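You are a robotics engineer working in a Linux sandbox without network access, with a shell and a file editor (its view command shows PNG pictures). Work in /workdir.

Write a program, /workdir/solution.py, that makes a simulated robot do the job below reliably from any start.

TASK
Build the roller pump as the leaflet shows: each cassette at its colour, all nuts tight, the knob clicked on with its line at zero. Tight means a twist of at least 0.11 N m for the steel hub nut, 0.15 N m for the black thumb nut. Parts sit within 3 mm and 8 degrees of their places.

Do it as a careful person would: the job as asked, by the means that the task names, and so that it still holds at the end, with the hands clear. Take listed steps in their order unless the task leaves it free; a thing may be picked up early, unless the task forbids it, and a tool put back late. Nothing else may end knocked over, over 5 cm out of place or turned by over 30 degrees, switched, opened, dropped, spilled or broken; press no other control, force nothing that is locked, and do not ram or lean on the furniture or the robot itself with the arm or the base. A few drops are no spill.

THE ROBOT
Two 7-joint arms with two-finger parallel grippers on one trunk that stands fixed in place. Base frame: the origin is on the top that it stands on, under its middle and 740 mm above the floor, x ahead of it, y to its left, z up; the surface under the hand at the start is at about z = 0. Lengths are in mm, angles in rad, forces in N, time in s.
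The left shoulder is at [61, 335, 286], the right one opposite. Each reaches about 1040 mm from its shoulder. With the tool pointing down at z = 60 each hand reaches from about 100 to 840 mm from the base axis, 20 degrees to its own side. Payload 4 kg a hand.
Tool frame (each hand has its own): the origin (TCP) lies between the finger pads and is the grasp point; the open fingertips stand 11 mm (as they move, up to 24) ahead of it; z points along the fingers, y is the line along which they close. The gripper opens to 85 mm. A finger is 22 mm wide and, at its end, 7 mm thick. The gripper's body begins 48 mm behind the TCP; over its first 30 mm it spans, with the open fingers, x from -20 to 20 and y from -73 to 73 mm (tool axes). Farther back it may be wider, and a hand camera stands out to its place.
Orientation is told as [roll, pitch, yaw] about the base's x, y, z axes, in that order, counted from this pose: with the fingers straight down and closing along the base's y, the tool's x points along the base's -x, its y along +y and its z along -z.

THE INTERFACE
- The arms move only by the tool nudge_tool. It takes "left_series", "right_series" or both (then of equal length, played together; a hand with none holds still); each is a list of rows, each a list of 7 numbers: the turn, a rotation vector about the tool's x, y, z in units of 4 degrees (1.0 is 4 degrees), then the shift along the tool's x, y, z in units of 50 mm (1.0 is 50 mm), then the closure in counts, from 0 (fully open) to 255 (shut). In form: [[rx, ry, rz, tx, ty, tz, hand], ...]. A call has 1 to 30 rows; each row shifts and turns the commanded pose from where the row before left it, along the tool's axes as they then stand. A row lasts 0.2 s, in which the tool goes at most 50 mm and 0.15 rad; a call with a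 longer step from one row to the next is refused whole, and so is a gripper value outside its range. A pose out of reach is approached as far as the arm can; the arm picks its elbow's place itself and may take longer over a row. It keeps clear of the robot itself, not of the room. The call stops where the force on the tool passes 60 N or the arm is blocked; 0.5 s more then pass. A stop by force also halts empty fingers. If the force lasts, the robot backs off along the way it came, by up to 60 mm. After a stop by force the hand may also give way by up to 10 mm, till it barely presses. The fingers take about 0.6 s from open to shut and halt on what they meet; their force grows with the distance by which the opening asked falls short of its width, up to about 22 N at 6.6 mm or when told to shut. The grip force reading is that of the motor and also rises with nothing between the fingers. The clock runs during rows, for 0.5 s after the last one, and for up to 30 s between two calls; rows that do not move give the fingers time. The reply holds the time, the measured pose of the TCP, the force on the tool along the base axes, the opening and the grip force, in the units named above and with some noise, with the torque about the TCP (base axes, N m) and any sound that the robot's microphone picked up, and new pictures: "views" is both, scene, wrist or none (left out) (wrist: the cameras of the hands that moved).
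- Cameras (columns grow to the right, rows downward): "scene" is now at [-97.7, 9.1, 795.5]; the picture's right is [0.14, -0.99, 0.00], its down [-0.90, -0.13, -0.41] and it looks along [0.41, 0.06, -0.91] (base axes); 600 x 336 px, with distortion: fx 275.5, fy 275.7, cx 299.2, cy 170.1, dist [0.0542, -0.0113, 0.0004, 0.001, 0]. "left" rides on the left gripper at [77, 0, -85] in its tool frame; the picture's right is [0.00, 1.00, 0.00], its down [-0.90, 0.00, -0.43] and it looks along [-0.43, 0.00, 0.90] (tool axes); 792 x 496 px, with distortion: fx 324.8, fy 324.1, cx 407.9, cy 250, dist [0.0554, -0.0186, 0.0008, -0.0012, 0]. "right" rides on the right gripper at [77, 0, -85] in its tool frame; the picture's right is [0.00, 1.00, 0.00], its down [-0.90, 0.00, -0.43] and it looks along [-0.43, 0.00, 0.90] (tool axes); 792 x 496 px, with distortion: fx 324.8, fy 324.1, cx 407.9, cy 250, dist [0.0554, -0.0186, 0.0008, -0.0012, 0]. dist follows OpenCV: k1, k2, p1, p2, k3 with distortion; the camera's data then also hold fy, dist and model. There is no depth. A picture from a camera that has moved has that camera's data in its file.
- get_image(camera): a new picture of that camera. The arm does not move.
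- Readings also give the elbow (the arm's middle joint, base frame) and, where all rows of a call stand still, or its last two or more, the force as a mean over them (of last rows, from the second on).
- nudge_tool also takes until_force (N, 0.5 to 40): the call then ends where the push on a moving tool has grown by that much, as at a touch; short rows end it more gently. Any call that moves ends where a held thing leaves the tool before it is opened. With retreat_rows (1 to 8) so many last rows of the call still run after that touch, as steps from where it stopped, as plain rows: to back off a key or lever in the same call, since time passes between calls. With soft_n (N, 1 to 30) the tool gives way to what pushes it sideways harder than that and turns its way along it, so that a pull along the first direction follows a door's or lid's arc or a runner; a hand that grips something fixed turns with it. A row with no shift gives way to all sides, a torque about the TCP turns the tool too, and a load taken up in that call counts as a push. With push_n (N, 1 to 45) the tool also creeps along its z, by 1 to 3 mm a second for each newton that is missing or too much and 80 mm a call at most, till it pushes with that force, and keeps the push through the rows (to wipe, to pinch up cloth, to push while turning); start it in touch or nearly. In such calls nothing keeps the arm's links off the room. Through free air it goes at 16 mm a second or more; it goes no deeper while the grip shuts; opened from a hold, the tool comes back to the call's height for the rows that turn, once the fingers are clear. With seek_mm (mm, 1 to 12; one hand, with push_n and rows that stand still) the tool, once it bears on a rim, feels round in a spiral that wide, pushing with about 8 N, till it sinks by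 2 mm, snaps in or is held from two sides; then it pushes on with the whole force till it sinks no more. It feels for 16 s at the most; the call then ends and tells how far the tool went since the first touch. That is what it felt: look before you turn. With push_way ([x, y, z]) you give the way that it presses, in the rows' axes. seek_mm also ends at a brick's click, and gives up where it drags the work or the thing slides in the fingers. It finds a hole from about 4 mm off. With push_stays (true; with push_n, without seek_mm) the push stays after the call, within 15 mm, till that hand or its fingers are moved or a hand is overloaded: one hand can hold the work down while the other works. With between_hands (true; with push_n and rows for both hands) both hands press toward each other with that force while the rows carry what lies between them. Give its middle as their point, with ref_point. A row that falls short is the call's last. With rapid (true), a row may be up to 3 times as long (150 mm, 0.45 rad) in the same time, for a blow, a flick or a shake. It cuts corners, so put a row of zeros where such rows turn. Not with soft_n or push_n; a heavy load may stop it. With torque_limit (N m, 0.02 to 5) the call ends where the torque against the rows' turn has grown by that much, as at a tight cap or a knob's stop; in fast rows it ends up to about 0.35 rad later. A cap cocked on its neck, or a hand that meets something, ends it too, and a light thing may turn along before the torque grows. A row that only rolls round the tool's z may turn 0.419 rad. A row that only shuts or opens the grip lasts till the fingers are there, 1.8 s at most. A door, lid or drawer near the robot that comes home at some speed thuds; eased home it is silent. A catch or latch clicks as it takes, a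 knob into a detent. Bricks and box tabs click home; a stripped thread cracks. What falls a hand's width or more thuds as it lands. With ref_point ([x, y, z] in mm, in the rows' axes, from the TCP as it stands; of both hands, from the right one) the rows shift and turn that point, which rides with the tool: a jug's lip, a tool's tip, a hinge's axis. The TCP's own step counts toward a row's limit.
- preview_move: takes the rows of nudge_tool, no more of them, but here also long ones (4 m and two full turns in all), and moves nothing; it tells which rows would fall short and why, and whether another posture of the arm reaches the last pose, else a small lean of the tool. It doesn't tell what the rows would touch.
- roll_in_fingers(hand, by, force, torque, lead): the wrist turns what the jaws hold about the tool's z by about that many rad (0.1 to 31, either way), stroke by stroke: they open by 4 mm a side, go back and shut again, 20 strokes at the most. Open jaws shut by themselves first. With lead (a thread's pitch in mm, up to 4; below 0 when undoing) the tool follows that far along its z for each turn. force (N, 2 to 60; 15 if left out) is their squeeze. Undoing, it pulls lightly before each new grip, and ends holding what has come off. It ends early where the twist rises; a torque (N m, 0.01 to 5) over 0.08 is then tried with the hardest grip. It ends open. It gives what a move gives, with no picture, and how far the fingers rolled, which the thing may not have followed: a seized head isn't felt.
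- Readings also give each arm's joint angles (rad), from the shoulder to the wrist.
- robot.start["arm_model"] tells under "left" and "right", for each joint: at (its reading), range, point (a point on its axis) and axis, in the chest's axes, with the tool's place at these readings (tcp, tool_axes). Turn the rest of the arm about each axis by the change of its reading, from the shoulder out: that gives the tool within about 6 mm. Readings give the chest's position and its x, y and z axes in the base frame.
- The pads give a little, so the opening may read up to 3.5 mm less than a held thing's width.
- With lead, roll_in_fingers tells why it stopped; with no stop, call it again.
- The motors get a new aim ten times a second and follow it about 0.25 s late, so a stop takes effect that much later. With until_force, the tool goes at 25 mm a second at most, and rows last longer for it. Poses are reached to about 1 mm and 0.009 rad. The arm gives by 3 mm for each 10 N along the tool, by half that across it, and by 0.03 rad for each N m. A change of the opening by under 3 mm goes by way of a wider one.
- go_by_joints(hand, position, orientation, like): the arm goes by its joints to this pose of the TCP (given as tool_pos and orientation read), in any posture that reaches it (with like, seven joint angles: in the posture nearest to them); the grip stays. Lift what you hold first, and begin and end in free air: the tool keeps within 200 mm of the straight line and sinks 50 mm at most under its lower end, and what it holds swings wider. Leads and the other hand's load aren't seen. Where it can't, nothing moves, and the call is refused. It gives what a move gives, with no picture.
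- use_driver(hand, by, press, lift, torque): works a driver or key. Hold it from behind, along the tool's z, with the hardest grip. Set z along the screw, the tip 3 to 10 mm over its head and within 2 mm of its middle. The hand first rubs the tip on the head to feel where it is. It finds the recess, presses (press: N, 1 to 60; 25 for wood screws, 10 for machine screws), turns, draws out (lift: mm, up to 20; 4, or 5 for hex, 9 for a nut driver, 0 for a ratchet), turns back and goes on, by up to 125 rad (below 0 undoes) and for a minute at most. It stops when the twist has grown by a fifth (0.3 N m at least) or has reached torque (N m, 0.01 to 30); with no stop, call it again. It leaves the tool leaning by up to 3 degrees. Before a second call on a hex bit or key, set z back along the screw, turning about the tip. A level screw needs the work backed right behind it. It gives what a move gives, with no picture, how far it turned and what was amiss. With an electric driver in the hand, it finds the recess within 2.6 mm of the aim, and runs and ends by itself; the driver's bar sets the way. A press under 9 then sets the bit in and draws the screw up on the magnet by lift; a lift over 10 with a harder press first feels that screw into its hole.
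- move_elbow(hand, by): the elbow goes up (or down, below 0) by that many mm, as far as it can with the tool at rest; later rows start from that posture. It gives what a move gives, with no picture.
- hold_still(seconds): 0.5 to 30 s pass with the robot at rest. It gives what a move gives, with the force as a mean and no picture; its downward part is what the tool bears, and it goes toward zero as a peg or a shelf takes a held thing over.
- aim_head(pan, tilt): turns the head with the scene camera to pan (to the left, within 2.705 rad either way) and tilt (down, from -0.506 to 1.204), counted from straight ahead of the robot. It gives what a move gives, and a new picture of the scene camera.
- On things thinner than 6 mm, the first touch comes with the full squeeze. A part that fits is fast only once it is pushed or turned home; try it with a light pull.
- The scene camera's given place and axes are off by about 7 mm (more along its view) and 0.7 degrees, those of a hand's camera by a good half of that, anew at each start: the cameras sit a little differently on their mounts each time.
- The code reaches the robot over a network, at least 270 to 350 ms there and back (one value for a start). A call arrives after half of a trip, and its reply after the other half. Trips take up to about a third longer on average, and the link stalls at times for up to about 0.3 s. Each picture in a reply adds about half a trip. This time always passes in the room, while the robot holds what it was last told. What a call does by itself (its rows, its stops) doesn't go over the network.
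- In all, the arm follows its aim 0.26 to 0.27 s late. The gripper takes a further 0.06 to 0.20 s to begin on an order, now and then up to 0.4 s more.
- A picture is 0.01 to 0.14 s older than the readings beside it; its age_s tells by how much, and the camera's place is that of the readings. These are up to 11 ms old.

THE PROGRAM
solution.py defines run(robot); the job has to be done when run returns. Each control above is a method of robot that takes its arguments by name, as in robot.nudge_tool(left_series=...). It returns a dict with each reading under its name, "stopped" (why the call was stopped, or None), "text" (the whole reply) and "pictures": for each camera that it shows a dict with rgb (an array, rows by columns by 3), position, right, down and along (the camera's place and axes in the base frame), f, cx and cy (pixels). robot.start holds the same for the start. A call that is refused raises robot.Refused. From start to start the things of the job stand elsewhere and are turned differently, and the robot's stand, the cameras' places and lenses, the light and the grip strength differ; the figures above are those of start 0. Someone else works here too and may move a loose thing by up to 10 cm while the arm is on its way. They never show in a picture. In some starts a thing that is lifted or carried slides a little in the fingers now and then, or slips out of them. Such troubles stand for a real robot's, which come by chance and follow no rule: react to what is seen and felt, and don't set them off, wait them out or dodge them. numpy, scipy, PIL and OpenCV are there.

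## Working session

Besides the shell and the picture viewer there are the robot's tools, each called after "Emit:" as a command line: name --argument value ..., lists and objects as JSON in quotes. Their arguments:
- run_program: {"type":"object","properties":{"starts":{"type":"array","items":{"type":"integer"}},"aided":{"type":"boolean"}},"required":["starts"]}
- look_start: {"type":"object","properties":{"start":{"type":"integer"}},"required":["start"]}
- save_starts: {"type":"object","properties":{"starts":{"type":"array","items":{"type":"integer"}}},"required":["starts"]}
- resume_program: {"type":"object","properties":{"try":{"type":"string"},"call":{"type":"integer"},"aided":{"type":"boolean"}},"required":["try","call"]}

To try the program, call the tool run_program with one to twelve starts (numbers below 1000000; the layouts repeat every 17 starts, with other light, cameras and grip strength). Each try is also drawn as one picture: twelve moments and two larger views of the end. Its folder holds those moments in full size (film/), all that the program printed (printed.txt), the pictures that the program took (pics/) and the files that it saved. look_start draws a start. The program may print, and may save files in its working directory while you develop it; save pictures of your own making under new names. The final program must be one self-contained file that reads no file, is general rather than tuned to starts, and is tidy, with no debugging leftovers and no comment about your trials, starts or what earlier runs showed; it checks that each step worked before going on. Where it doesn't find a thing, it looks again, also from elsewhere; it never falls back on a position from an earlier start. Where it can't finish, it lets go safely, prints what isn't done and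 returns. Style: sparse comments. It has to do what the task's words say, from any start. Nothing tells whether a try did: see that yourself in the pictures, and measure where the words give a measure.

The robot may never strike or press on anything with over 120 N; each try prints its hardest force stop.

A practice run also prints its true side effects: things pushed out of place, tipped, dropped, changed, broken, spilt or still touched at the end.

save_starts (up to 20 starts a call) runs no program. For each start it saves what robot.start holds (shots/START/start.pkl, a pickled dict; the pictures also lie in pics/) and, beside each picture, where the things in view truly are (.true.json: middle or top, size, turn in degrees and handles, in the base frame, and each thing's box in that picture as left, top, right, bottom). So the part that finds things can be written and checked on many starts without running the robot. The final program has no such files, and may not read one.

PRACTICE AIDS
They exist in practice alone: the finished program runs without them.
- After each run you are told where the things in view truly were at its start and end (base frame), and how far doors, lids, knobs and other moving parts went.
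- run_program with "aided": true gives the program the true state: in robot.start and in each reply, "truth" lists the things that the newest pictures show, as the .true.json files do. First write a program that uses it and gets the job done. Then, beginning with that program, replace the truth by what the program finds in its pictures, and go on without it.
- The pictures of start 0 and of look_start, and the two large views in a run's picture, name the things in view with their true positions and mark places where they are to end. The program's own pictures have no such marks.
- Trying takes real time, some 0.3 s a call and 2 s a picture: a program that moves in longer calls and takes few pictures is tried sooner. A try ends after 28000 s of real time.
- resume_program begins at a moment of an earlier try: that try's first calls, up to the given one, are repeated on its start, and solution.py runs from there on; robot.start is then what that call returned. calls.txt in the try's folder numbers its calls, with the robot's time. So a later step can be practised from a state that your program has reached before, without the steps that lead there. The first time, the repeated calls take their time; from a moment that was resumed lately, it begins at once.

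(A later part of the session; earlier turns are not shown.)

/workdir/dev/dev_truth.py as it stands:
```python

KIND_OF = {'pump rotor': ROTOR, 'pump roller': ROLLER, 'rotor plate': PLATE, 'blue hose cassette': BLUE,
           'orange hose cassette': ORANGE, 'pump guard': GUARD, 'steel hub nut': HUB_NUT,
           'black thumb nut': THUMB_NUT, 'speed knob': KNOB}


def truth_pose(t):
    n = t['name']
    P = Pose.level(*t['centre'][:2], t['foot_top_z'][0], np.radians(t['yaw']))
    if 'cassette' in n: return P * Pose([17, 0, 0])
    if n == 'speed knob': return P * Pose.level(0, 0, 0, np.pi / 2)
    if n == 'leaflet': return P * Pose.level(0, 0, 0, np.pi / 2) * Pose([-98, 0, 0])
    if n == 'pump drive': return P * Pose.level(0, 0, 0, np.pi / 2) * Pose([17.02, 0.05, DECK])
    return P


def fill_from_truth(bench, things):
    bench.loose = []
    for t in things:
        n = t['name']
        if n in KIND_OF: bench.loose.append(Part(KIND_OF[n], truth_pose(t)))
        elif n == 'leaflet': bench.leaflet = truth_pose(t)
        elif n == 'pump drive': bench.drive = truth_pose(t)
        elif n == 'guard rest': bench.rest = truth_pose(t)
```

```bash
cd /workdir/dev; ls -la; cat build.sh; wc -l p*.py dev_*.py; ls /workdir /workdir/runs
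```

```text
total 312
drwxr-xr-x 2 agent agent  4096 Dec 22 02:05 .
drwxr-xr-x 7 agent agent  4096 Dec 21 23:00 ..
-rwxr-xr-x 1 agent agent   254 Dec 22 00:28 build.sh
-rw-r--r-- 1 agent agent  2241 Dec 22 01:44 c1.py
-rw-r--r-- 1 agent agent   293 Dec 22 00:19 cal006.pkl
-rw-r--r-- 1 agent agent  2483 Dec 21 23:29 cal1.py
-rw-r--r-- 1 agent agent   628 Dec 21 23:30 cal2.py
-rw-r--r-- 1 agent agent  3936 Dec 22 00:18 calcache.pkl
-rw-r--r-- 1 agent agent  1051 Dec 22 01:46 d1.py
-rw-r--r-- 1 agent agent  2027 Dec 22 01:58 d2.py
-rw-r--r-- 1 agent agent  1036 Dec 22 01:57 d3.py
-rw-r--r-- 1 agent agent   827 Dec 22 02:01 d4.py
-rw-r--r-- 1 agent agent  2064 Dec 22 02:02 d5.py
-rw-r--r-- 1 agent agent  1704 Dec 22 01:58 data.py
-rw-r--r-- 1 agent agent  3280 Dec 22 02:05 dev_tail.py
-rw-r--r-- 1 agent agent  1047 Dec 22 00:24 dev_truth.py
-rw-r--r-- 1 agent agent  1727 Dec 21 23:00 ex1.py
-rw-r--r-- 1 agent agent  2277 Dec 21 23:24 ex2.py
-rw-r--r-- 1 agent agent   863 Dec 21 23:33 ex3.py
-rw-r--r-- 1 agent agent  2534 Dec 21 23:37 ex4.py
-rw-r--r-- 1 agent agent  1284 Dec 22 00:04 ex5.py
-rw-r--r-- 1 agent agent 39943 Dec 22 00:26 layouts.pkl
-rw-r--r-- 1 agent agent  2617 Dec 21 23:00 lib0.py
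-rw-r--r-- 1 agent agent  4041 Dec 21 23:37 lib1.py
-rw-r--r-- 1 agent agent   897 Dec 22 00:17 m1.py
-rw-r--r-- 1 agent agent   329 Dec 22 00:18 m2.py
-rw-r--r-- 1 agent agent   439 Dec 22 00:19 m3.py
-rw-r--r-- 1 agent agent  2224 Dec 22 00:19 m4.py
-rw-r--r-- 1 agent agent  1711 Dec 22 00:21 m5.py
-rw-r--r-- 1 agent agent   843 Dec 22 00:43 m6.py
-rw-r--r-- 1 agent agent  1867 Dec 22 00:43 m7.py
-rw-r--r-- 1 agent agent   548 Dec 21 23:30 meas1.py
-rw-r--r-- 1 agent agent   281 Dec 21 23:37 meas2.py
-rw-r--r-- 1 agent agent  2954 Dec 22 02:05 mock.py
-rw-r--r-- 1 agent agent   550 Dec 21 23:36 mont.py
-rw-r--r-- 1 agent agent  8841 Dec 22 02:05 old_p6_job.txt
-rw-r--r-- 1 agent agent  2456 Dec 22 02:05 p0_head.py
-rw-r--r-- 1 agent agent 11699 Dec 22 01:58 p1_vision.py
-rw-r--r-- 1 agent agent  8822 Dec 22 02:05 p2_parts.py
-rw-r--r-- 1 agent agent  6529 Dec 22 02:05 p3_arm.py
-rw-r--r-- 1 agent agent 10469 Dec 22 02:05 p4_search.py
-rw-r--r-- 1 agent agent  8883 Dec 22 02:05 p5_plan.py
-rw-r--r-- 1 agent agent 17403 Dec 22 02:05 p6_job.py
-rw-r--r-- 1 agent agent  1266 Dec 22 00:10 t_geo.py
-rw-r--r-- 1 agent agent  2633 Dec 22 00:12 t_geo2.py
-rw-r--r-- 1 agent agent  1391 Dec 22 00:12 t_geo3.py
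-rw-r--r-- 1 agent agent  1564 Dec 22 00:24 t_plan.py
-rw-r--r-- 1 agent agent   317 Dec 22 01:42 v1.py
-rw-r--r-- 1 agent agent   247 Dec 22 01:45 v2.py
-rw-r--r-- 1 agent agent  2474 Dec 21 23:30 vis0.py
-rw-r--r-- 1 agent agent   877 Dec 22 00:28 x1.py
-rw-r--r-- 1 agent agent   291 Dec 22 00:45 x2.py
-rw-r--r-- 1 agent agent   159 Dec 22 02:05 x3.py
#!/bin/bash
# build.sh experiment.py  -> dev solution
cd /workdir/dev
cat $(ls p[0-9]_*.py) dev_truth.py dev_tail.py $1 > ../solution.py
python -m pyflakes ../solution.py 2>/dev/null; python -c "import ast;ast.parse(open('/workdir/solution.py').read())"
   89 p0_head.py
  248 p1_vision.py
  190 p2_parts.py
  146 p3_arm.py
  199 p4_search.py
  173 p5_plan.py
  376 p6_job.py
   88 dev_tail.py
   25 dev_truth.py
 1534 total
/workdir:
dev
pics
runs
shots
solution.py
start0
tab.py

/workdir/runs:
002_start3
003_start0
004_start0
005_start13
005_start6
006_start0
007_start1
007_start10
007_start12
007_start13
007_start14
007_start16
007_start2
007_start4
007_start6
007_start7
007_start8
007_start9
008_start0
009_start0
010_start103
010_start104
010_start105
010_start106
010_start108
010_start109
010_start110
010_start111
010_start112
010_start114
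010_start115
010_start116
```

```bash
cd /workdir/dev; cat p0_head.py p1_vision.py
```

```text
"""Builds the roller pump in the order of its leaflet."""
from functools import cached_property
from itertools import chain, islice

import cv2
import numpy as np
from scipy.spatial.transform import Rotation

TAU = 2 * np.pi
UP = np.array([0.0, 0.0, 1.0])
FLIP = np.diag([-1.0, 1.0, -1.0])
WRIST = 310.0
CAM_AT = np.array([77.0, 0.0, -85.0])
CAM_TILT = np.radians(25.5)
CAM_AXES = np.array([[0, 1, 0], [-np.cos(CAM_TILT), 0, -np.sin(CAM_TILT)],
                     [-np.sin(CAM_TILT), 0, np.cos(CAM_TILT)]]).T


# ---------------------------------------------------------------- geometry

def norm(v):
    return float(np.linalg.norm(v))


def turn(vector):
    return Rotation.from_rotvec(vector).as_matrix()


def turn_of(matrix):
    return Rotation.from_matrix(matrix).as_rotvec()


def about_z(angle):
    c, s = np.cos(angle), np.sin(angle)
    return np.array([[c, -s, 0], [s, c, 0], [0, 0, 1.0]])


def wrap(angle, period=TAU):
    return (angle + period / 2) % period - period / 2


def attitude(yaw, lean=(0.0, 0.0)):
    """Tool axes: fingers down, turned by yaw, then leant about a level axis."""
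    return turn([lean[0], lean[1], 0]) @ about_z(yaw) @ FLIP


def yaw_and_lean(axes):
    pivot = np.cross(-UP, axes[:, 2])
    lean = pivot * np.arctan2(norm(pivot), -axes[2, 2]) / max(norm(pivot), 1e-9)
    level = turn(-lean) @ axes @ FLIP
    return np.arctan2(level[1, 0], level[0, 0]), lean[:2]


def tip_reach(width):
    """How far the fingertips stand ahead of the TCP at this opening."""
    return 11.2 + 0.925 * (np.sqrt(57.15 ** 2 - (width / 2 - 4.9) ** 2) - 43.0)


class Pose:
    def __init__(self, pos, axes=None):
        self.pos = np.array(pos, float)
        self.axes = np.eye(3) if axes is None else axes

    @classmethod
    def level(cls, x, y, z, yaw):
        return cls([x, y, z], about_z(yaw))

    @property
    def yaw(self):
        return np.arctan2(self.axes[1, 0], self.axes[0, 0])

    def __mul__(self, other):
        return Pose(self.out(other.pos), self.axes @ other.axes)

    def inverse(self):
        return Pose(-self.axes.T @ self.pos, self.axes.T)

    def out(self, points):
        return np.asarray(points, float) @ self.axes.T + self.pos

    def into(self, points):
        return (np.asarray(points, float) - self.pos) @ self.axes

    def raised(self, by):
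        return Pose(self.pos + by * UP, self.axes)

    def backed(self, by):
        return Pose(self.out([0, 0, -by]), self.axes)


# ---------------------------------------------------------------- pictures

def tool_pose(reply, hand):
    angles = reply[hand + '_orientation']
    return Pose(reply[hand + '_tool_pos'], Rotation.from_euler('xyz', angles).as_matrix() @ FLIP)


def camera_mount(error):
    return Pose(CAM_AT + error[:3], CAM_AXES @ turn(error[3:]))


class Camera:
    """A hand camera: its pose in the tool frame, and the bias of its reported axes."""

    def __init__(self):
        self.mount = camera_mount(np.zeros(6))
        self.biases, self.bias = [], np.eye(3)


class View:
    def __init__(self, reply, hand, camera):
        pic = reply['pictures'][hand]
        self.camera, self.width = camera, reply[hand + '_width']
        self.rgb = pic['rgb'].astype(np.float32)
        self.lens = np.array([[pic['f'], 0, pic['cx']], [0, pic['fy'], pic['cy']], [0, 0, 1.0]])
        self.dist = np.array(pic['dist'], float)
        self.read = tool_pose(reply, hand)
        told = np.array([pic['right'], pic['down'], pic['along']]).T
        self.told = Rotation.from_matrix(told @ CAM_AXES.T).as_matrix()
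        if len(camera.biases) < 8:
            camera.biases.append(turn_of(self.read.axes @ self.told.T))
            camera.bias = turn(np.mean(camera.biases, 0))
        self.clear = self.beside_gripper()

    @property
    def tool(self):
        # The camera's reported axes are finer than the tool's orientation reading.
        return Pose(self.read.pos, self.camera.bias @ self.told)

    @property
    def eye(self):
        return self.tool * self.camera.mount

    def pixels(self, q):
        depth = np.maximum(q[..., 2], 1e-3)
        x, y = np.clip(q[..., 0] / depth, -1.6, 1.6), np.clip(q[..., 1] / depth, -1.2, 1.2)
        k1, k2, p1, p2, k3 = self.dist
        r2 = x * x + y * y
        k = 1 + r2 * (k1 + r2 * (k2 + r2 * k3))
        u = x * k + 2 * p1 * x * y + p2 * (r2 + 2 * x * x)
        v = y * k + p1 * (r2 + 2 * y * y) + 2 * p2 * x * y
        return np.stack([u, v], -1) * self.lens.diagonal()[:2] + self.lens[:2, 2]

    def project(self, points):
        return self.pixels(self.eye.into(points))

    def on_level(self, uv, z):
        flat = cv2.undistortPoints(np.array(uv, float).reshape(-1, 1, 2), self.lens, self.dist)[:, 0]
        eye = self.eye
        rays = np.c_[flat, np.ones(len(flat))] @ eye.axes.T
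        return eye.pos + rays * ((z - eye.pos[2]) / np.minimum(rays[:, 2], -1e-3))[:, None]

    def sample(self, uv, image=None):
        image = self.rgb if image is None else image
        grid = np.atleast_3d(uv.reshape(-1, 1, 2) if uv.ndim < 3 else uv).astype(np.float32)
        found = cv2.remap(image, grid, None, cv2.INTER_LINEAR) if grid.size else np.zeros(0)
        return found.reshape(uv.shape[:-1] + image.shape[2:])

    def cover(self, mask, uv):
        hull = cv2.convexHull(np.round(uv).astype(np.int32))
        cv2.fillConvexPoly(mask, hull, 0)

    def beside_gripper(self):
        """1 where the picture shows the room, 0 on the gripper and at the border."""
        mask = np.zeros(self.rgb.shape[:2], np.float32)
        mask[2:-2, 2:-2] = 1
        mount = self.camera.mount
        for box in gripper_boxes(self.width)[:9]:
            self.cover(mask, self.pixels(mount.into(box[:3] + CORNERS * box[3:6])))
        return mask

    def shows(self, points, screens):
        inside = self.sample(self.project(points), self.clear) > 0.99
        inside[inside] = ~hidden(self.eye.pos, points[inside], screens)
        return inside

    @cached_property
    def tint(self):
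        """Log lightness, red over green and blue over green, against the table round about."""
        r, g, b = cv2.split(np.log(cv2.GaussianBlur(self.rgb, (0, 0), 0.8) + 10))
        tint = cv2.merge([(r + g + b) / 3, r - g, b - g])
        small, clear = tint[::4, ::4], self.clear[::4, ::4] > 0
        bluish = small[..., 2] - small[..., 1]
        low, high = np.percentile(bluish[clear], [70, 90])
        table = np.median(small[clear & (bluish >= low) & (bluish <= high)], 0)
        ground = table
        for spread in ([0.6, 0.03, 0.03], [0.15, 0.02, 0.02]):
            weight = (clear * likeness(small, ground, spread))[..., None].astype(np.float32)
            total, count = (np.atleast_3d(cv2.GaussianBlur(a, (0, 0), 10)) for a in (weight * small, weight))
            ground = (total + 0.01 * table) / (count + 0.01)
        return tint - cv2.resize(ground, tint.shape[1::-1])

    @cached_property
    def ridges(self):
        """The edges' direction as a vector of twice the angle, of length 1 where they are sharp."""
        image = np.log(cv2.GaussianBlur(self.rgb, (0, 0), 0.6) + 25)
        dx, dy = (cv2.Sobel(image, cv2.CV_32F, *order, scale=1 / 8) for order in ((1, 0), (0, 1)))
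        xx, yy, xy = ((a * b).mean(2) for a, b in ((dx, dx), (dy, dy), (dx, dy)))
        return cv2.GaussianBlur(cv2.merge([xx - yy, 2 * xy]) / (xx + yy + 0.03 ** 2)[..., None], (0, 0), 0.7)


def likeness(tint, colour, spread):
    return np.exp(-0.5 * (((tint - colour) / spread) ** 2).sum(-1))


CORNERS = np.array([[x, y, z] for x in (-1, 1) for y in (-1, 1) for z in (-1, 1)], float)


def gripper_boxes(width):
    """Middle, half size and padding, in the tool frame, of pads, links, body, wrist and camera."""
    h, tip = width / 2, tip_reach(width)
    fingers = [[0, h + 3.5, tip - 19, 11, 3.8, 19, 0], [0, h + 9, tip - 33, 8, 6, 17, 0],
               [0, h + 15, tip - 48, 19, 14, 12, 1], [0, 0.4 * h + 33, tip - 68, 19, 0.1 * h + 20, 17, 1]]
    rest = [[0, 0, -95, 30, 42, 30, 2], [0, 0, -225, 0, 0, 85, 49], [0, 0, -WRIST, 0, 0, 0, 66],
            [70, 0, -100, 30, 24, 26, 5]]
    return np.array([np.multiply(f, [1, s, 1, 1, 1, 1, 1]) for f in fingers for s in (-1, 1)] + rest)


def hidden(eye, points, boxes):
    """Which points lie in or behind one of the boxes, each a pose and a half size."""
    behind = np.zeros(len(points), bool)
    for pose, half in boxes:
        start = pose.into(eye)
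        rays = pose.into(points) - start + 1e-9
        one, two = (-np.array(half) - start) / rays, (half - start) / rays
        enter, leave = np.minimum(one, two).max(1), np.maximum(one, two).min(1)
        behind |= (enter < leave) & (leave > 0) & (enter < 1)
    return behind


# An outline is a table with a row for each sample of an edge: point, outward normal,
# tangent, and the change of colour expected along the normal (zero for any).
ANY = np.zeros(3)
LIGHTER = np.ones(3) / np.sqrt(3)


def edge_rows(points, normals, tangents, change):
    return np.hstack([points, *(np.broadcast_to(v, points.shape) for v in (normals, tangents, change))])


def circle(x, y, z, radius, change=ANY, span=(0, TAU), gap=1.5):
    count = max(12, int(radius * (span[1] - span[0]) / gap))
    a = span[0] + (np.arange(count) + 0.5) / count * (span[1] - span[0])
    out = np.c_[np.cos(a), np.sin(a), 0 * a]
    return edge_rows([x, y, z] + radius * out, out, np.cross(UP, out), change)


def line(a, b, change=ANY, gap=1.5):
    """The outward side is on the right, seen from above."""
    a, b = np.array(a, float), np.array(b, float)
    along = (b - a) / norm(b - a)
    t = np.linspace(1.2, norm(b - a) - 1.2, max(2, int(norm(b - a) / gap)))
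    return edge_rows(a + t[:, None] * along, np.cross(along, UP), along, change)


def rectangle(x, y, z, half_x, half_y, change=ANY, gap=1.5):
    c = [(x + i * half_x, y + j * half_y, z) for i, j in ((-1, -1), (1, -1), (1, 1), (-1, 1))]
    return np.vstack([line(c[k], c[(k + 1) % 4], change, gap) for k in range(4)])


def flanks(x, y, low, high, radius, eye, change=ANY, gap=1.5):
    """The two sides of an upright cylinder as they show from eye."""
    to_eye = np.array([eye[0] - x, eye[1] - y, 0])
    away = max(norm(to_eye), radius + 0.1)
    z = np.arange(low, high, gap)[:, None] * UP
    sides = [about_z(s * np.arccos(radius / away)) @ to_eye / away for s in (-1, 1)]
    return np.vstack([edge_rows([x, y, 0] + radius * out + z, out, UP, change) for out in sides])


def edge_pixels(view, pose, outline):
    """Pixels and pixel normals of an outline whose pose is given in the camera's frame."""
    q = pose.out(outline[:, :3])
    uv = view.pixels(q)
    along = view.pixels(q + 0.2 * outline[:, 6:9] @ pose.axes.T) - uv
    out = view.pixels(q + 0.2 * outline[:, 3:6] @ pose.axes.T) - uv
    normal = along[:, ::-1] * [1, -1] / np.maximum(np.linalg.norm(along, axis=1, keepdims=True), 1e-9)
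    return uv, normal * np.where((normal * out).sum(1, keepdims=True) < 0, -1, 1)


def edge_strength(view, uv, normal, change, offsets):
    """Relative step of colour across each edge sample, at these offsets in pixels."""
    along = normal[:, ::-1] * [1, -1]
    spots = uv[:, None] + normal[:, None] * offsets[None, :, None]
    inner, outer = (sum(view.sample(spots + (s * normal + t * along)[:, None]) for t in (-0.7, 0.7)) / 2
                    for s in (-0.9, 0.9))
    step = (outer - inner) / ((outer + inner).mean(-1, keepdims=True) / 2 + 25)
    signed = np.maximum((step * change[:, None]).sum(-1), 0)
    return np.where(change.any(1)[:, None], signed, np.linalg.norm(step, axis=-1))


def find_edges(view, uv, normal, change, reach):
    """Offset in pixels to the best edge near each sample, and its weight."""
    offsets = np.arange(-reach - 0.5, reach + 0.75, 0.5)
    strength = cv2.GaussianBlur(edge_strength(view, uv, normal, change, offsets), (5, 1), 1.0)
    left, mid, right = strength[:, :-2], strength[:, 1:-1], strength[:, 2:]
    peaks = np.where((mid >= left) & (mid > right), mid, 0)
    best = (peaks * np.exp(-0.5 * (offsets[1:-1] / reach) ** 2)).argmax(1)
    l, m, r, height = (a[np.arange(len(uv)), best] for a in (left, mid, right, peaks))
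    offset = offsets[best + 1] + 0.25 * np.clip((r - l) / np.maximum(2 * m - l - r, 1e-6), -1, 1)
    return offset, np.clip((height - 0.02) / 0.10, 0, 1)


def fit_outline(views, outline_from, pose_in, start, spread, reaches):
    """Fits parameters so that an outline lies on the edges in the views.

    pose_in(x, view) is the outline's pose in the camera's frame; spread says how far
    each parameter is likely to be from its start. Returns them and the share of the
    outline in view that lies on an edge.
    """
    start, spread = np.array(start, float), np.array(spread, float)
    x, share = start.copy(), 0.0
    for reach in reaches:
        rows, misses, weights = [], [], []
        for view in views:
            pose = pose_in(x, view)
            outline = outline_from(pose.inverse().pos)
            outline = outline[view.sample(view.pixels(pose.out(outline[:, :3])), view.clear) > 0.99]
            if len(outline) < 4:
                continue
            uv, normal = edge_pixels(view, pose, outline)
            offset, weight = find_edges(view, uv, normal, outline[:, 9:], reach)
            moved = [view.pixels(pose_in(x + d, view).out(outline[:, :3])) for d in np.diag(spread * 1e-3)]
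            rows.append(np.stack([((m - uv) * normal).sum(1) * 1e3 for m in moved], 1))
            misses.append(offset)
            weights.append(weight)
        if not rows:
            return x, 0.0
        jac, miss, weight = np.vstack(rows), np.concatenate(misses), np.concatenate(weights)
        step = np.zeros(len(x))
        for scale in np.geomspace(reach, max(0.35, reach / 6), 6):
            w = weight / (1 + ((miss - jac @ step) / scale) ** 2) ** 2
            step = np.linalg.solve(jac.T @ (jac * w[:, None]) + np.eye(len(x)),
                                   jac.T @ (w * miss) - (x - start) / spread)
        x = x + step * spread
        share = float(np.mean((np.abs(miss - jac @ step) < 0.9) * np.minimum(1, 2 * weight)))
    return x, share
```

```bash
cd /workdir/dev; cat p2_parts.py p3_arm.py
```

```text
# ---------------------------------------------------------------- parts
# A part's origin is the middle of its underside; a cassette's lies under its stud hole.
# The drive's origin is on its deck at the centre shaft, with x toward the dial's zero.

DECK = 60.2
PIN_RADIUS = 21.2
STUD_Y = 54.0
POST_TOP = 48.6
KNOB_AT = (-66.0, -48.0)
MARKS = [(x, y) for x in (-36.37, 32.63) for y in (61.6, -61.6)]
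QUARTERS = [(1, 0), (0, 1), (-1, 0), (0, -1)]


def steps(low, high, gap):
    return np.linspace(low, high, int(np.ceil((high - low) / gap)) + 1)


def column(x, y, radius, low, high, gap=6.0):
    rings = [(z, radius) for z in steps(low, high, gap)] + [(high, r) for r in np.arange(radius - gap, 0, -gap)]
    return np.vstack([circle(x, y, z, r, gap=gap)[:, :3] for z, r in rings])


def block(xs, ys, zs, gap=6.0):
    grid = np.stack(np.meshgrid(*(steps(*span, gap) for span in (xs, ys, zs)), indexing='ij'), -1)
    shell = np.ones(grid.shape[:3], bool)
    shell[1:-1, 1:-1, 1:-1] = False
    return grid[shell]


def facing(outline, eye):
    return outline[((eye - outline[:, :3]) * outline[:, 3:6]).sum(1) > 0]


def rotor_outline(eye):
    pins = [flanks(PIN_RADIUS * x, PIN_RADIUS * y, 11, 29, 2.42, eye, gap=1.0) for x, y in QUARTERS]
    return np.vstack([circle(0, 0, 8, 28.05, gap=2.5), circle(0, 0, 27.5, 7.5, gap=0.8),
                      circle(0, 0, 27.5, 4.3, LIGHTER, gap=0.7), *pins])


def roller_outline(eye):
    return np.vstack([circle(0, 0, 17.8, 7.4, gap=0.6), circle(0, 0, 17.2, 2.8, LIGHTER, gap=0.8),
                      flanks(0, 0, 8, 16, 7.4, eye)])


def filled_rotor_outline(eye, filled):
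    """The rotor on its shaft, with rollers on some of its pins."""
    edges = [circle(0, 0, 27.5, 7.5, gap=1.2)]
    for (x, y), roller in zip(PIN_RADIUS * np.array(QUARTERS), filled):
        edges.append(flanks(x, y, 27.5 if roller else 11, 29.5, 2.42, eye, gap=0.7))
        if roller:
            edges.append(circle(x, y, 26.6, 7.4, gap=1.0))
    return np.vstack(edges)


def plate_outline(eye):
    holes = [circle(PIN_RADIUS * x, PIN_RADIUS * y, 4.0, 2.9, gap=0.7) for x, y in QUARTERS]
    return np.vstack([circle(0, 0, 4, 28.05), circle(0, 0, 13.8, 11.05), circle(0, 0, 13.9, 4.35, gap=1.0), *holes])


def nut_outline(eye):
    return np.vstack([circle(0, 0, 13.7, 11.95, gap=0.8), circle(0, 0, 14, 3.2, LIGHTER, gap=0.6)])


def knob_outline(eye):
    return np.vstack([circle(0, 0, 17.7, 12, gap=0.9), rectangle(6.5, 0, 18, 5.2, 1.0, -LIGHTER, gap=0.5)])


def cassette_outline(eye):
    corners = [(-28.5, -26), (12, -26), (12, 26), (-28.5, 26)]
    top, foot = (np.vstack([line((*a, z), (*b, z)) for a, b in zip(corners, corners[1:])]) for z in (36, 0))
    return np.vstack([top, facing(foot, eye), circle(-54, 0, 36, 35.5, span=(-0.72, 0.72)),
                      circle(0, 0, 36, 3.7, LIGHTER, gap=0.6)])


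def guard_outline(eye):
    """Of a clear sheet, the edges that bound it in the picture."""
    def rim(z):
        holes = [circle(x, 0, z, r) * [1, 1, 1, -1, -1, -1, 1, 1, 1, 1, 1, 1] for x, r in
                 ((0, 15), (-STUD_Y, 4), (STUD_Y, 4))]
        return np.vstack([rectangle(0, 0, z, 68, 25), *holes])
    top, foot = rim(6), rim(0)
    near = ((eye - top[:, :3]) * top[:, 3:6]).sum(1) > 0
    return np.vstack([top[~near], foot[near]])


MARK_OUTLINE = np.vstack([rectangle(x, y, 0, 3.6, 10.7, [1, 0, 0] if y > 0 else [0, 0, 1], 1.0) for x, y in MARKS])


# Tint against the table; its spread; height, radius and added half length of the face that shows it;
# the least match of the outline that counts as the part.
LOOKS = {'blue cassette': ([-0.45, -0.3, 0.44], [0.35, 0.2, 0.17], (30, 24, 0), 0.52),
         'orange cassette': ([-0.4, 0.58, -0.6], [0.35, 0.18, 0.24], (30, 24, 0), 0.52),
         'plate': ([-1.0, 1.1, -0.2], [0.45, 0.35, 0.15], (4, 25, 0), 0.45),
         'guard': ([-0.36, -0.025, 0.0], [0.18, 0.035, 0.03], (6, 25, 45), 0.45),
         'rotor': ([-0.1, 0.055, -0.05], [0.4, 0.035, 0.035], (8, 25, 0), 0.27),
         'knob': ([-0.67, -0.26, -0.27], [0.25, 0.1, 0.1], (18, 11, 0), 0.42),
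         'thumb nut': ([-0.9, 0.04, -0.03], [0.25, 0.07, 0.07], (14, 11, 0), 0.48),
         'roller': ([0.2, 0.065, -0.07], [0.18, 0.04, 0.04], (16, 6.5, 0), 0.42),
         'hub nut': ([0.0, 0.06, -0.06], [0.4, 0.035, 0.035], (14, 11, 0), 0.36)}


class Grip:
    """Jaws across width at x, their tips this high over the part's underside, at these turns."""

    def __init__(self, width, tips, turns=np.radians(np.arange(0, 360, 15)), x=0.0):
        self.width, self.tips, self.turns, self.x = width, tips, turns, x

    def tool(self, turned, lean=0.0):
        """The tool's pose in the part's frame."""
        axes = attitude(turned) @ turn([0, lean, 0])
        height = self.tips + 7 * np.cos(lean) + 11 * abs(np.sin(lean))
        return Pose([self.x, 0, height], axes).backed(tip_reach(self.width) - 7)


class Kind:
    """period: the turn after which it looks the same, 0 for a round part."""

    def __init__(self, name, outline, body, period, grips, rest=0.0):
        self.name, self.outline, self.body, self.period = name, outline, body, period
        self.grips, self.rest = grips, rest
        self.colour, self.spread, (self.face_z, self.face_radius, self.face_length), self.sure = LOOKS[name]
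        self.height = body[:, 2].max()
        self.radius = np.linalg.norm(body[:, :2], axis=1).max()
        self.top = outline(1e4 * UP)[::6, :3]
        self.face = circle(0, 0, self.face_z, (0.8 if self.face_length else 0.55) * self.face_radius)[:, :3]


ENDS = (0, np.pi)
NUT_BODY = column(0, 0, 12.3, 0, 14)
CASSETTE_BODY = np.vstack([block((-28.5, 12), (-26, 26), (0, 36)), block((-39, -28), (26, 46), (14, 22)),
                           block((-39, -28), (-46, -26), (14, 22))])
CASSETTE_GRIPS = [Grip(52, 14, ENDS, -3), Grip(32, 23, (np.pi / 2, -np.pi / 2), -4)]
ROTOR = Kind('rotor', rotor_outline,
             np.vstack([column(0, 0, 28, 0, 8), column(0, 0, 7.5, 8, 27.5),
                        *(column(PIN_RADIUS * x, PIN_RADIUS * y, 2.5, 8, 32) for x, y in QUARTERS)]),
             TAU / 4, [Grip(56, 1.5, np.radians([a + d for a in (45, 135, 225, 315) for d in (-15, 0, 15)]))])
ROLLER = Kind('roller', roller_outline, column(0, 0, 7.4, 0, 18), 0, [Grip(14.7, 5)])
PLATE = Kind('plate', plate_outline, np.vstack([column(0, 0, 28, 0, 4), column(0, 0, 11, 4, 14)]),
             TAU / 4, [Grip(22, 6.8)])
HUB_NUT = Kind('hub nut', nut_outline, NUT_BODY, 0, [Grip(24, 3)])
THUMB_NUT = Kind('thumb nut', nut_outline, NUT_BODY, 0, [Grip(24, 3)])
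BLUE = Kind('blue cassette', cassette_outline, CASSETTE_BODY, TAU, CASSETTE_GRIPS)
ORANGE = Kind('orange cassette', cassette_outline, CASSETTE_BODY, TAU, CASSETTE_GRIPS)
GUARD = Kind('guard', guard_outline, block((-68, 68), (-25, 25), (0, 6)), np.pi, [Grip(50, -2, ENDS)], rest=13)
KNOB = Kind('knob', knob_outline, column(0, 0, 13, 0, 18), TAU, [Grip(26, 4)])
KINDS = [BLUE, ORANGE, PLATE, GUARD, ROTOR, KNOB, THUMB_NUT, ROLLER, HUB_NUT]

DRIVE_BODY = np.vstack([block((-92, 58), (-80, 80), (-DECK, 0), 8), column(0, 0, 4, 0, POST_TOP),
                        column(0, STUD_Y, 3, 0, POST_TOP), column(0, -STUD_Y, 3, 0, POST_TOP),
                        column(*KNOB_AT, 3, 0, 14)])
REST_BODY = block((-42, 42), (-22, 22), (0, 13))
TRUNK_BODY = np.vstack([column(0, 0, 52, 0, 45, 10), block((-100, 82), (-26, 26), (85, 124), 10),
                        block((-80, 15), (-24, 24), (45, 700), 16)])


def leaflet_body():
    """A board that leans back on a prop; the origin is the middle of its foot."""
    body = block((-3, 196), (-216, 216), (0, 268), 12)
    body[:, 0] += (1 - body[:, 0] / 196) * body[:, 2] * np.tan(np.pi / 6)
    return body


LEAFLET_BODY = leaflet_body()
UNSEEN_BODY = block((100, 700), (-600, 600), (265, 265), 30)


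class Part:
    def __init__(self, kind, pose):
        self.kind, self.pose = kind, pose


class Seat:
    """Where a part goes on the drive, and how far over that it first meets its post."""

    def __init__(self, kind, x, y, z, yaw, entry, torque=None):
        self.kind, self.pose, self.entry, self.torque = kind, Pose.level(x, y, z, yaw), entry, torque
        self.filled = False


def leaflet_steps():
    return [[Seat(ROTOR, 0, 0, 0.6, 0, POST_TOP - 0.6)],
            [Seat(ROLLER, PIN_RADIUS * x, PIN_RADIUS * y, 9.4, 0, 23.4) for x, y in QUARTERS],
            [Seat(PLATE, 0, 0, 28.2, 0, POST_TOP - 28.2)],
            [Seat(HUB_NUT, 0, 0, 42.2, 0, POST_TOP - 42.2, torque=0.17)],
            [Seat(BLUE, 0, STUD_Y, 0, np.pi / 2, POST_TOP), Seat(ORANGE, 0, -STUD_Y, 0, -np.pi / 2, POST_TOP)],
            [Seat(GUARD, 0, 0, 36, np.pi / 2, 19)],
            [Seat(THUMB_NUT, 0, y, 42, 0, POST_TOP - 42, torque=0.22) for y in (STUD_Y, -STUD_Y)],
            [Seat(KNOB, *KNOB_AT, 1, 0, 13)]]


# ---------------------------------------------------------------- arms

class Trouble(Exception):
    """A step did not work."""


def clearance(tool, width, points, load=0.0):
    """Least gap between the hand, with a load of that radius, and the points or the table."""
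    boxes = gripper_boxes(width)
    if load:
        boxes = np.vstack([boxes, [0, 0, 20, 0.7 * load, 0.7 * load, 14, 0.3 * load]])
    lows = tool.out(boxes[:, :3])[:, 2] - boxes[:, 3:6] @ np.abs(tool.axes[2]) - boxes[:, 6]
    near = tool.into(points[points[:, 2] > lows.min() - (25 if load else 0.3)])
    near = near[(np.abs(near - [0, 0, -160]) < [140, 110, 250]).all(1)]
    gaps = np.linalg.norm(np.maximum(np.abs(near[:, None] - boxes[:, :3]) - boxes[:, 3:6], 0), axis=2) - boxes[:, 6]
    return min(gaps.min(initial=40.0), lows[4:12].min())


class Arm:
    def __init__(self, robot, name):
        self.robot, self.name = robot, name
        self.side = 1 if name == 'left' else -1
        start = robot.start
        self.shoulder = np.add(start['chest position'], [*start['arm_model'][name]['point'][0][:2], 0])
        self.camera = Camera()
        self.closure, self.load, self.heard = 0, None, ''
        self.note(start)
        self.parking = self.at(0, 470, 400, 150)
        self.column = np.vstack([column(*self.shoulder[:2], 47, 0, 210, 10), column(*self.shoulder[:2], 62, 220, 345, 14)])
        joints = [self.shoulder, self.shoulder + [105, 0, 408], self.parking.backed(WRIST).pos, self.parking.pos]
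        spine = np.vstack([np.linspace(a, b, 16) for a, b in zip(joints, joints[1:])])
        self.parked_links = (spine[:, None] + 36 * CORNERS).reshape(-1, 3)

    def note(self, reply):
        self.reply = reply
        self.pose = tool_pose(reply, self.name)
        self.width = reply[self.name + '_width']
        self.force = np.array(reply.get(self.name + '_mean force', reply[self.name + '_force']))
        self.joints = reply[self.name + '_joint angles']
        self.heard += f" {reply.get('heard') or ''}".rstrip()
        return reply

    def azimuth(self, pose):
        x, y, _ = pose.backed(WRIST).pos - self.shoulder
        return np.arctan2(y, x)

    def twist(self, pose):
        """The wrist's roll at a pose: pi is the middle of its range, 0 and two pi its ends."""
        return (self.azimuth(pose) - yaw_and_lean(pose.axes)[0]) % TAU

    def spare_reach(self, pose):
        distance = norm(pose.backed(WRIST).pos - self.shoulder)
        return min(distance - 250, 718 - distance)

    def at(self, azimuth, radius, z, twist):
        """An upright pose round the arm's own base; angles in degrees."""
        x, y, _ = self.shoulder + about_z(np.radians(azimuth)) @ [radius, 0, 0]
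        return Pose([x, y, z], attitude(np.radians(azimuth - twist)))

    def track(self, stops, step=45.0, start=None):
        """Poses a row apart along straight legs, with the wrist kept off its ends."""
        here = start or self.pose
        twist = self.twist(here)
        if start is None:
            felt = np.pi + self.side * self.joints[6]
            twist = felt + wrap(twist - felt)
        poses = []
        for stop in stops:
            goal = self.twist(stop)
            if norm(turn_of(here.axes.T @ stop.axes)) < 0.2 and norm(stop.pos - here.pos) < 150:
                goal = twist + wrap(goal - twist)
            leans = [yaw_and_lean(p.axes)[1] for p in (here, stop)]

            def between(t):
                pose = Pose(here.pos + t * (stop.pos - here.pos), attitude(0, leans[0] + t * (leans[1] - leans[0])))
                return Pose(pose.pos, pose.axes @ about_z(twist + t * (goal - twist) - self.azimuth(pose)))

            count = max(1, int(np.ceil(norm(stop.pos - here.pos) / step)))
            while True:
                leg = [between(t) for t in np.linspace(0, 1, count + 1)]
                worst = max(norm(turn_of(a.axes.T @ b.axes)) for a, b in zip(leg, leg[1:]))
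                if worst <= 0.145 * max(1.0, step / 45) or count > 150:
                    break
                count = int(count * worst / (0.14 * max(1.0, step / 45))) + 1
            poses += leg[1:]
            here, twist = stop, goal
        return poses

    def rows(self, poses):
        return [[*(turn_of(a.axes.T @ b.axes) / np.radians(4)).tolist(), *(a.into(b.pos) / 50).tolist(), self.closure]
                for a, b in zip([self.pose] + poses, poses)]

    def still(self, count=1):
        return [[0.0] * 6 + [self.closure]] * count

    def play(self, rows, **options):
        for first in range(0, len(rows), 30):
            reply = self.note(self.robot.nudge_tool(**{self.name + '_series': rows[first:first + 30]}, **options))
            if reply['stopped']:
                break
        return reply['stopped']

    def can_follow(self, stops):
        rows = self.rows(self.track(stops, step=120))
        try:
            answer = self.robot.preview_move(**{self.name + '_series': rows[:30]})
        except self.robot.Refused:
            return False
        return 'fall short' not in answer['text']

    def move(self, *stops, step=45.0):
        stopped = self.play(self.rows(self.track(stops, step)))
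        if stopped:
            raise Trouble(f'the {self.name} hand was stopped: {stopped}')
        if norm(self.pose.pos - stops[-1].pos) > 12:
            raise Trouble(f'the {self.name} hand fell short of its aim')

    def feel(self, goal, force, step=4.0):
        """Goes toward goal and tells whether it touched something."""
        return bool(self.play(self.rows(self.track([goal], step)), until_force=force))

    def settle(self, goal, within=0.5, tries=4):
        for _ in range(tries):
            miss = self.pose.into(goal.pos)
            if norm(miss * [1, 1, 0.4]) < within and norm(turn_of(self.pose.axes.T @ goal.axes)) < 0.008:
                break
            self.move(goal)

    def aim_jaws(self, width):
        self.closure = float(np.clip(round((85 - width) * 3), 0, 255))

    def jaws(self, width):
        self.aim_jaws(width)
        self.play(self.still())

    def lift_elbow(self):
        """Brings an elbow that has swung out back over the line from shoulder to wrist."""
        offset = np.subtract(self.reply[self.name + '_elbow'], self.shoulder)
        if abs((about_z(-self.azimuth(self.pose)) @ offset)[1]) > 110:
            self.note(self.robot.move_elbow(hand=self.name, by=100))

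    def look(self):
        self.play(self.still(), views='wrist')
        return View(self.reply, self.name, self.camera)
```

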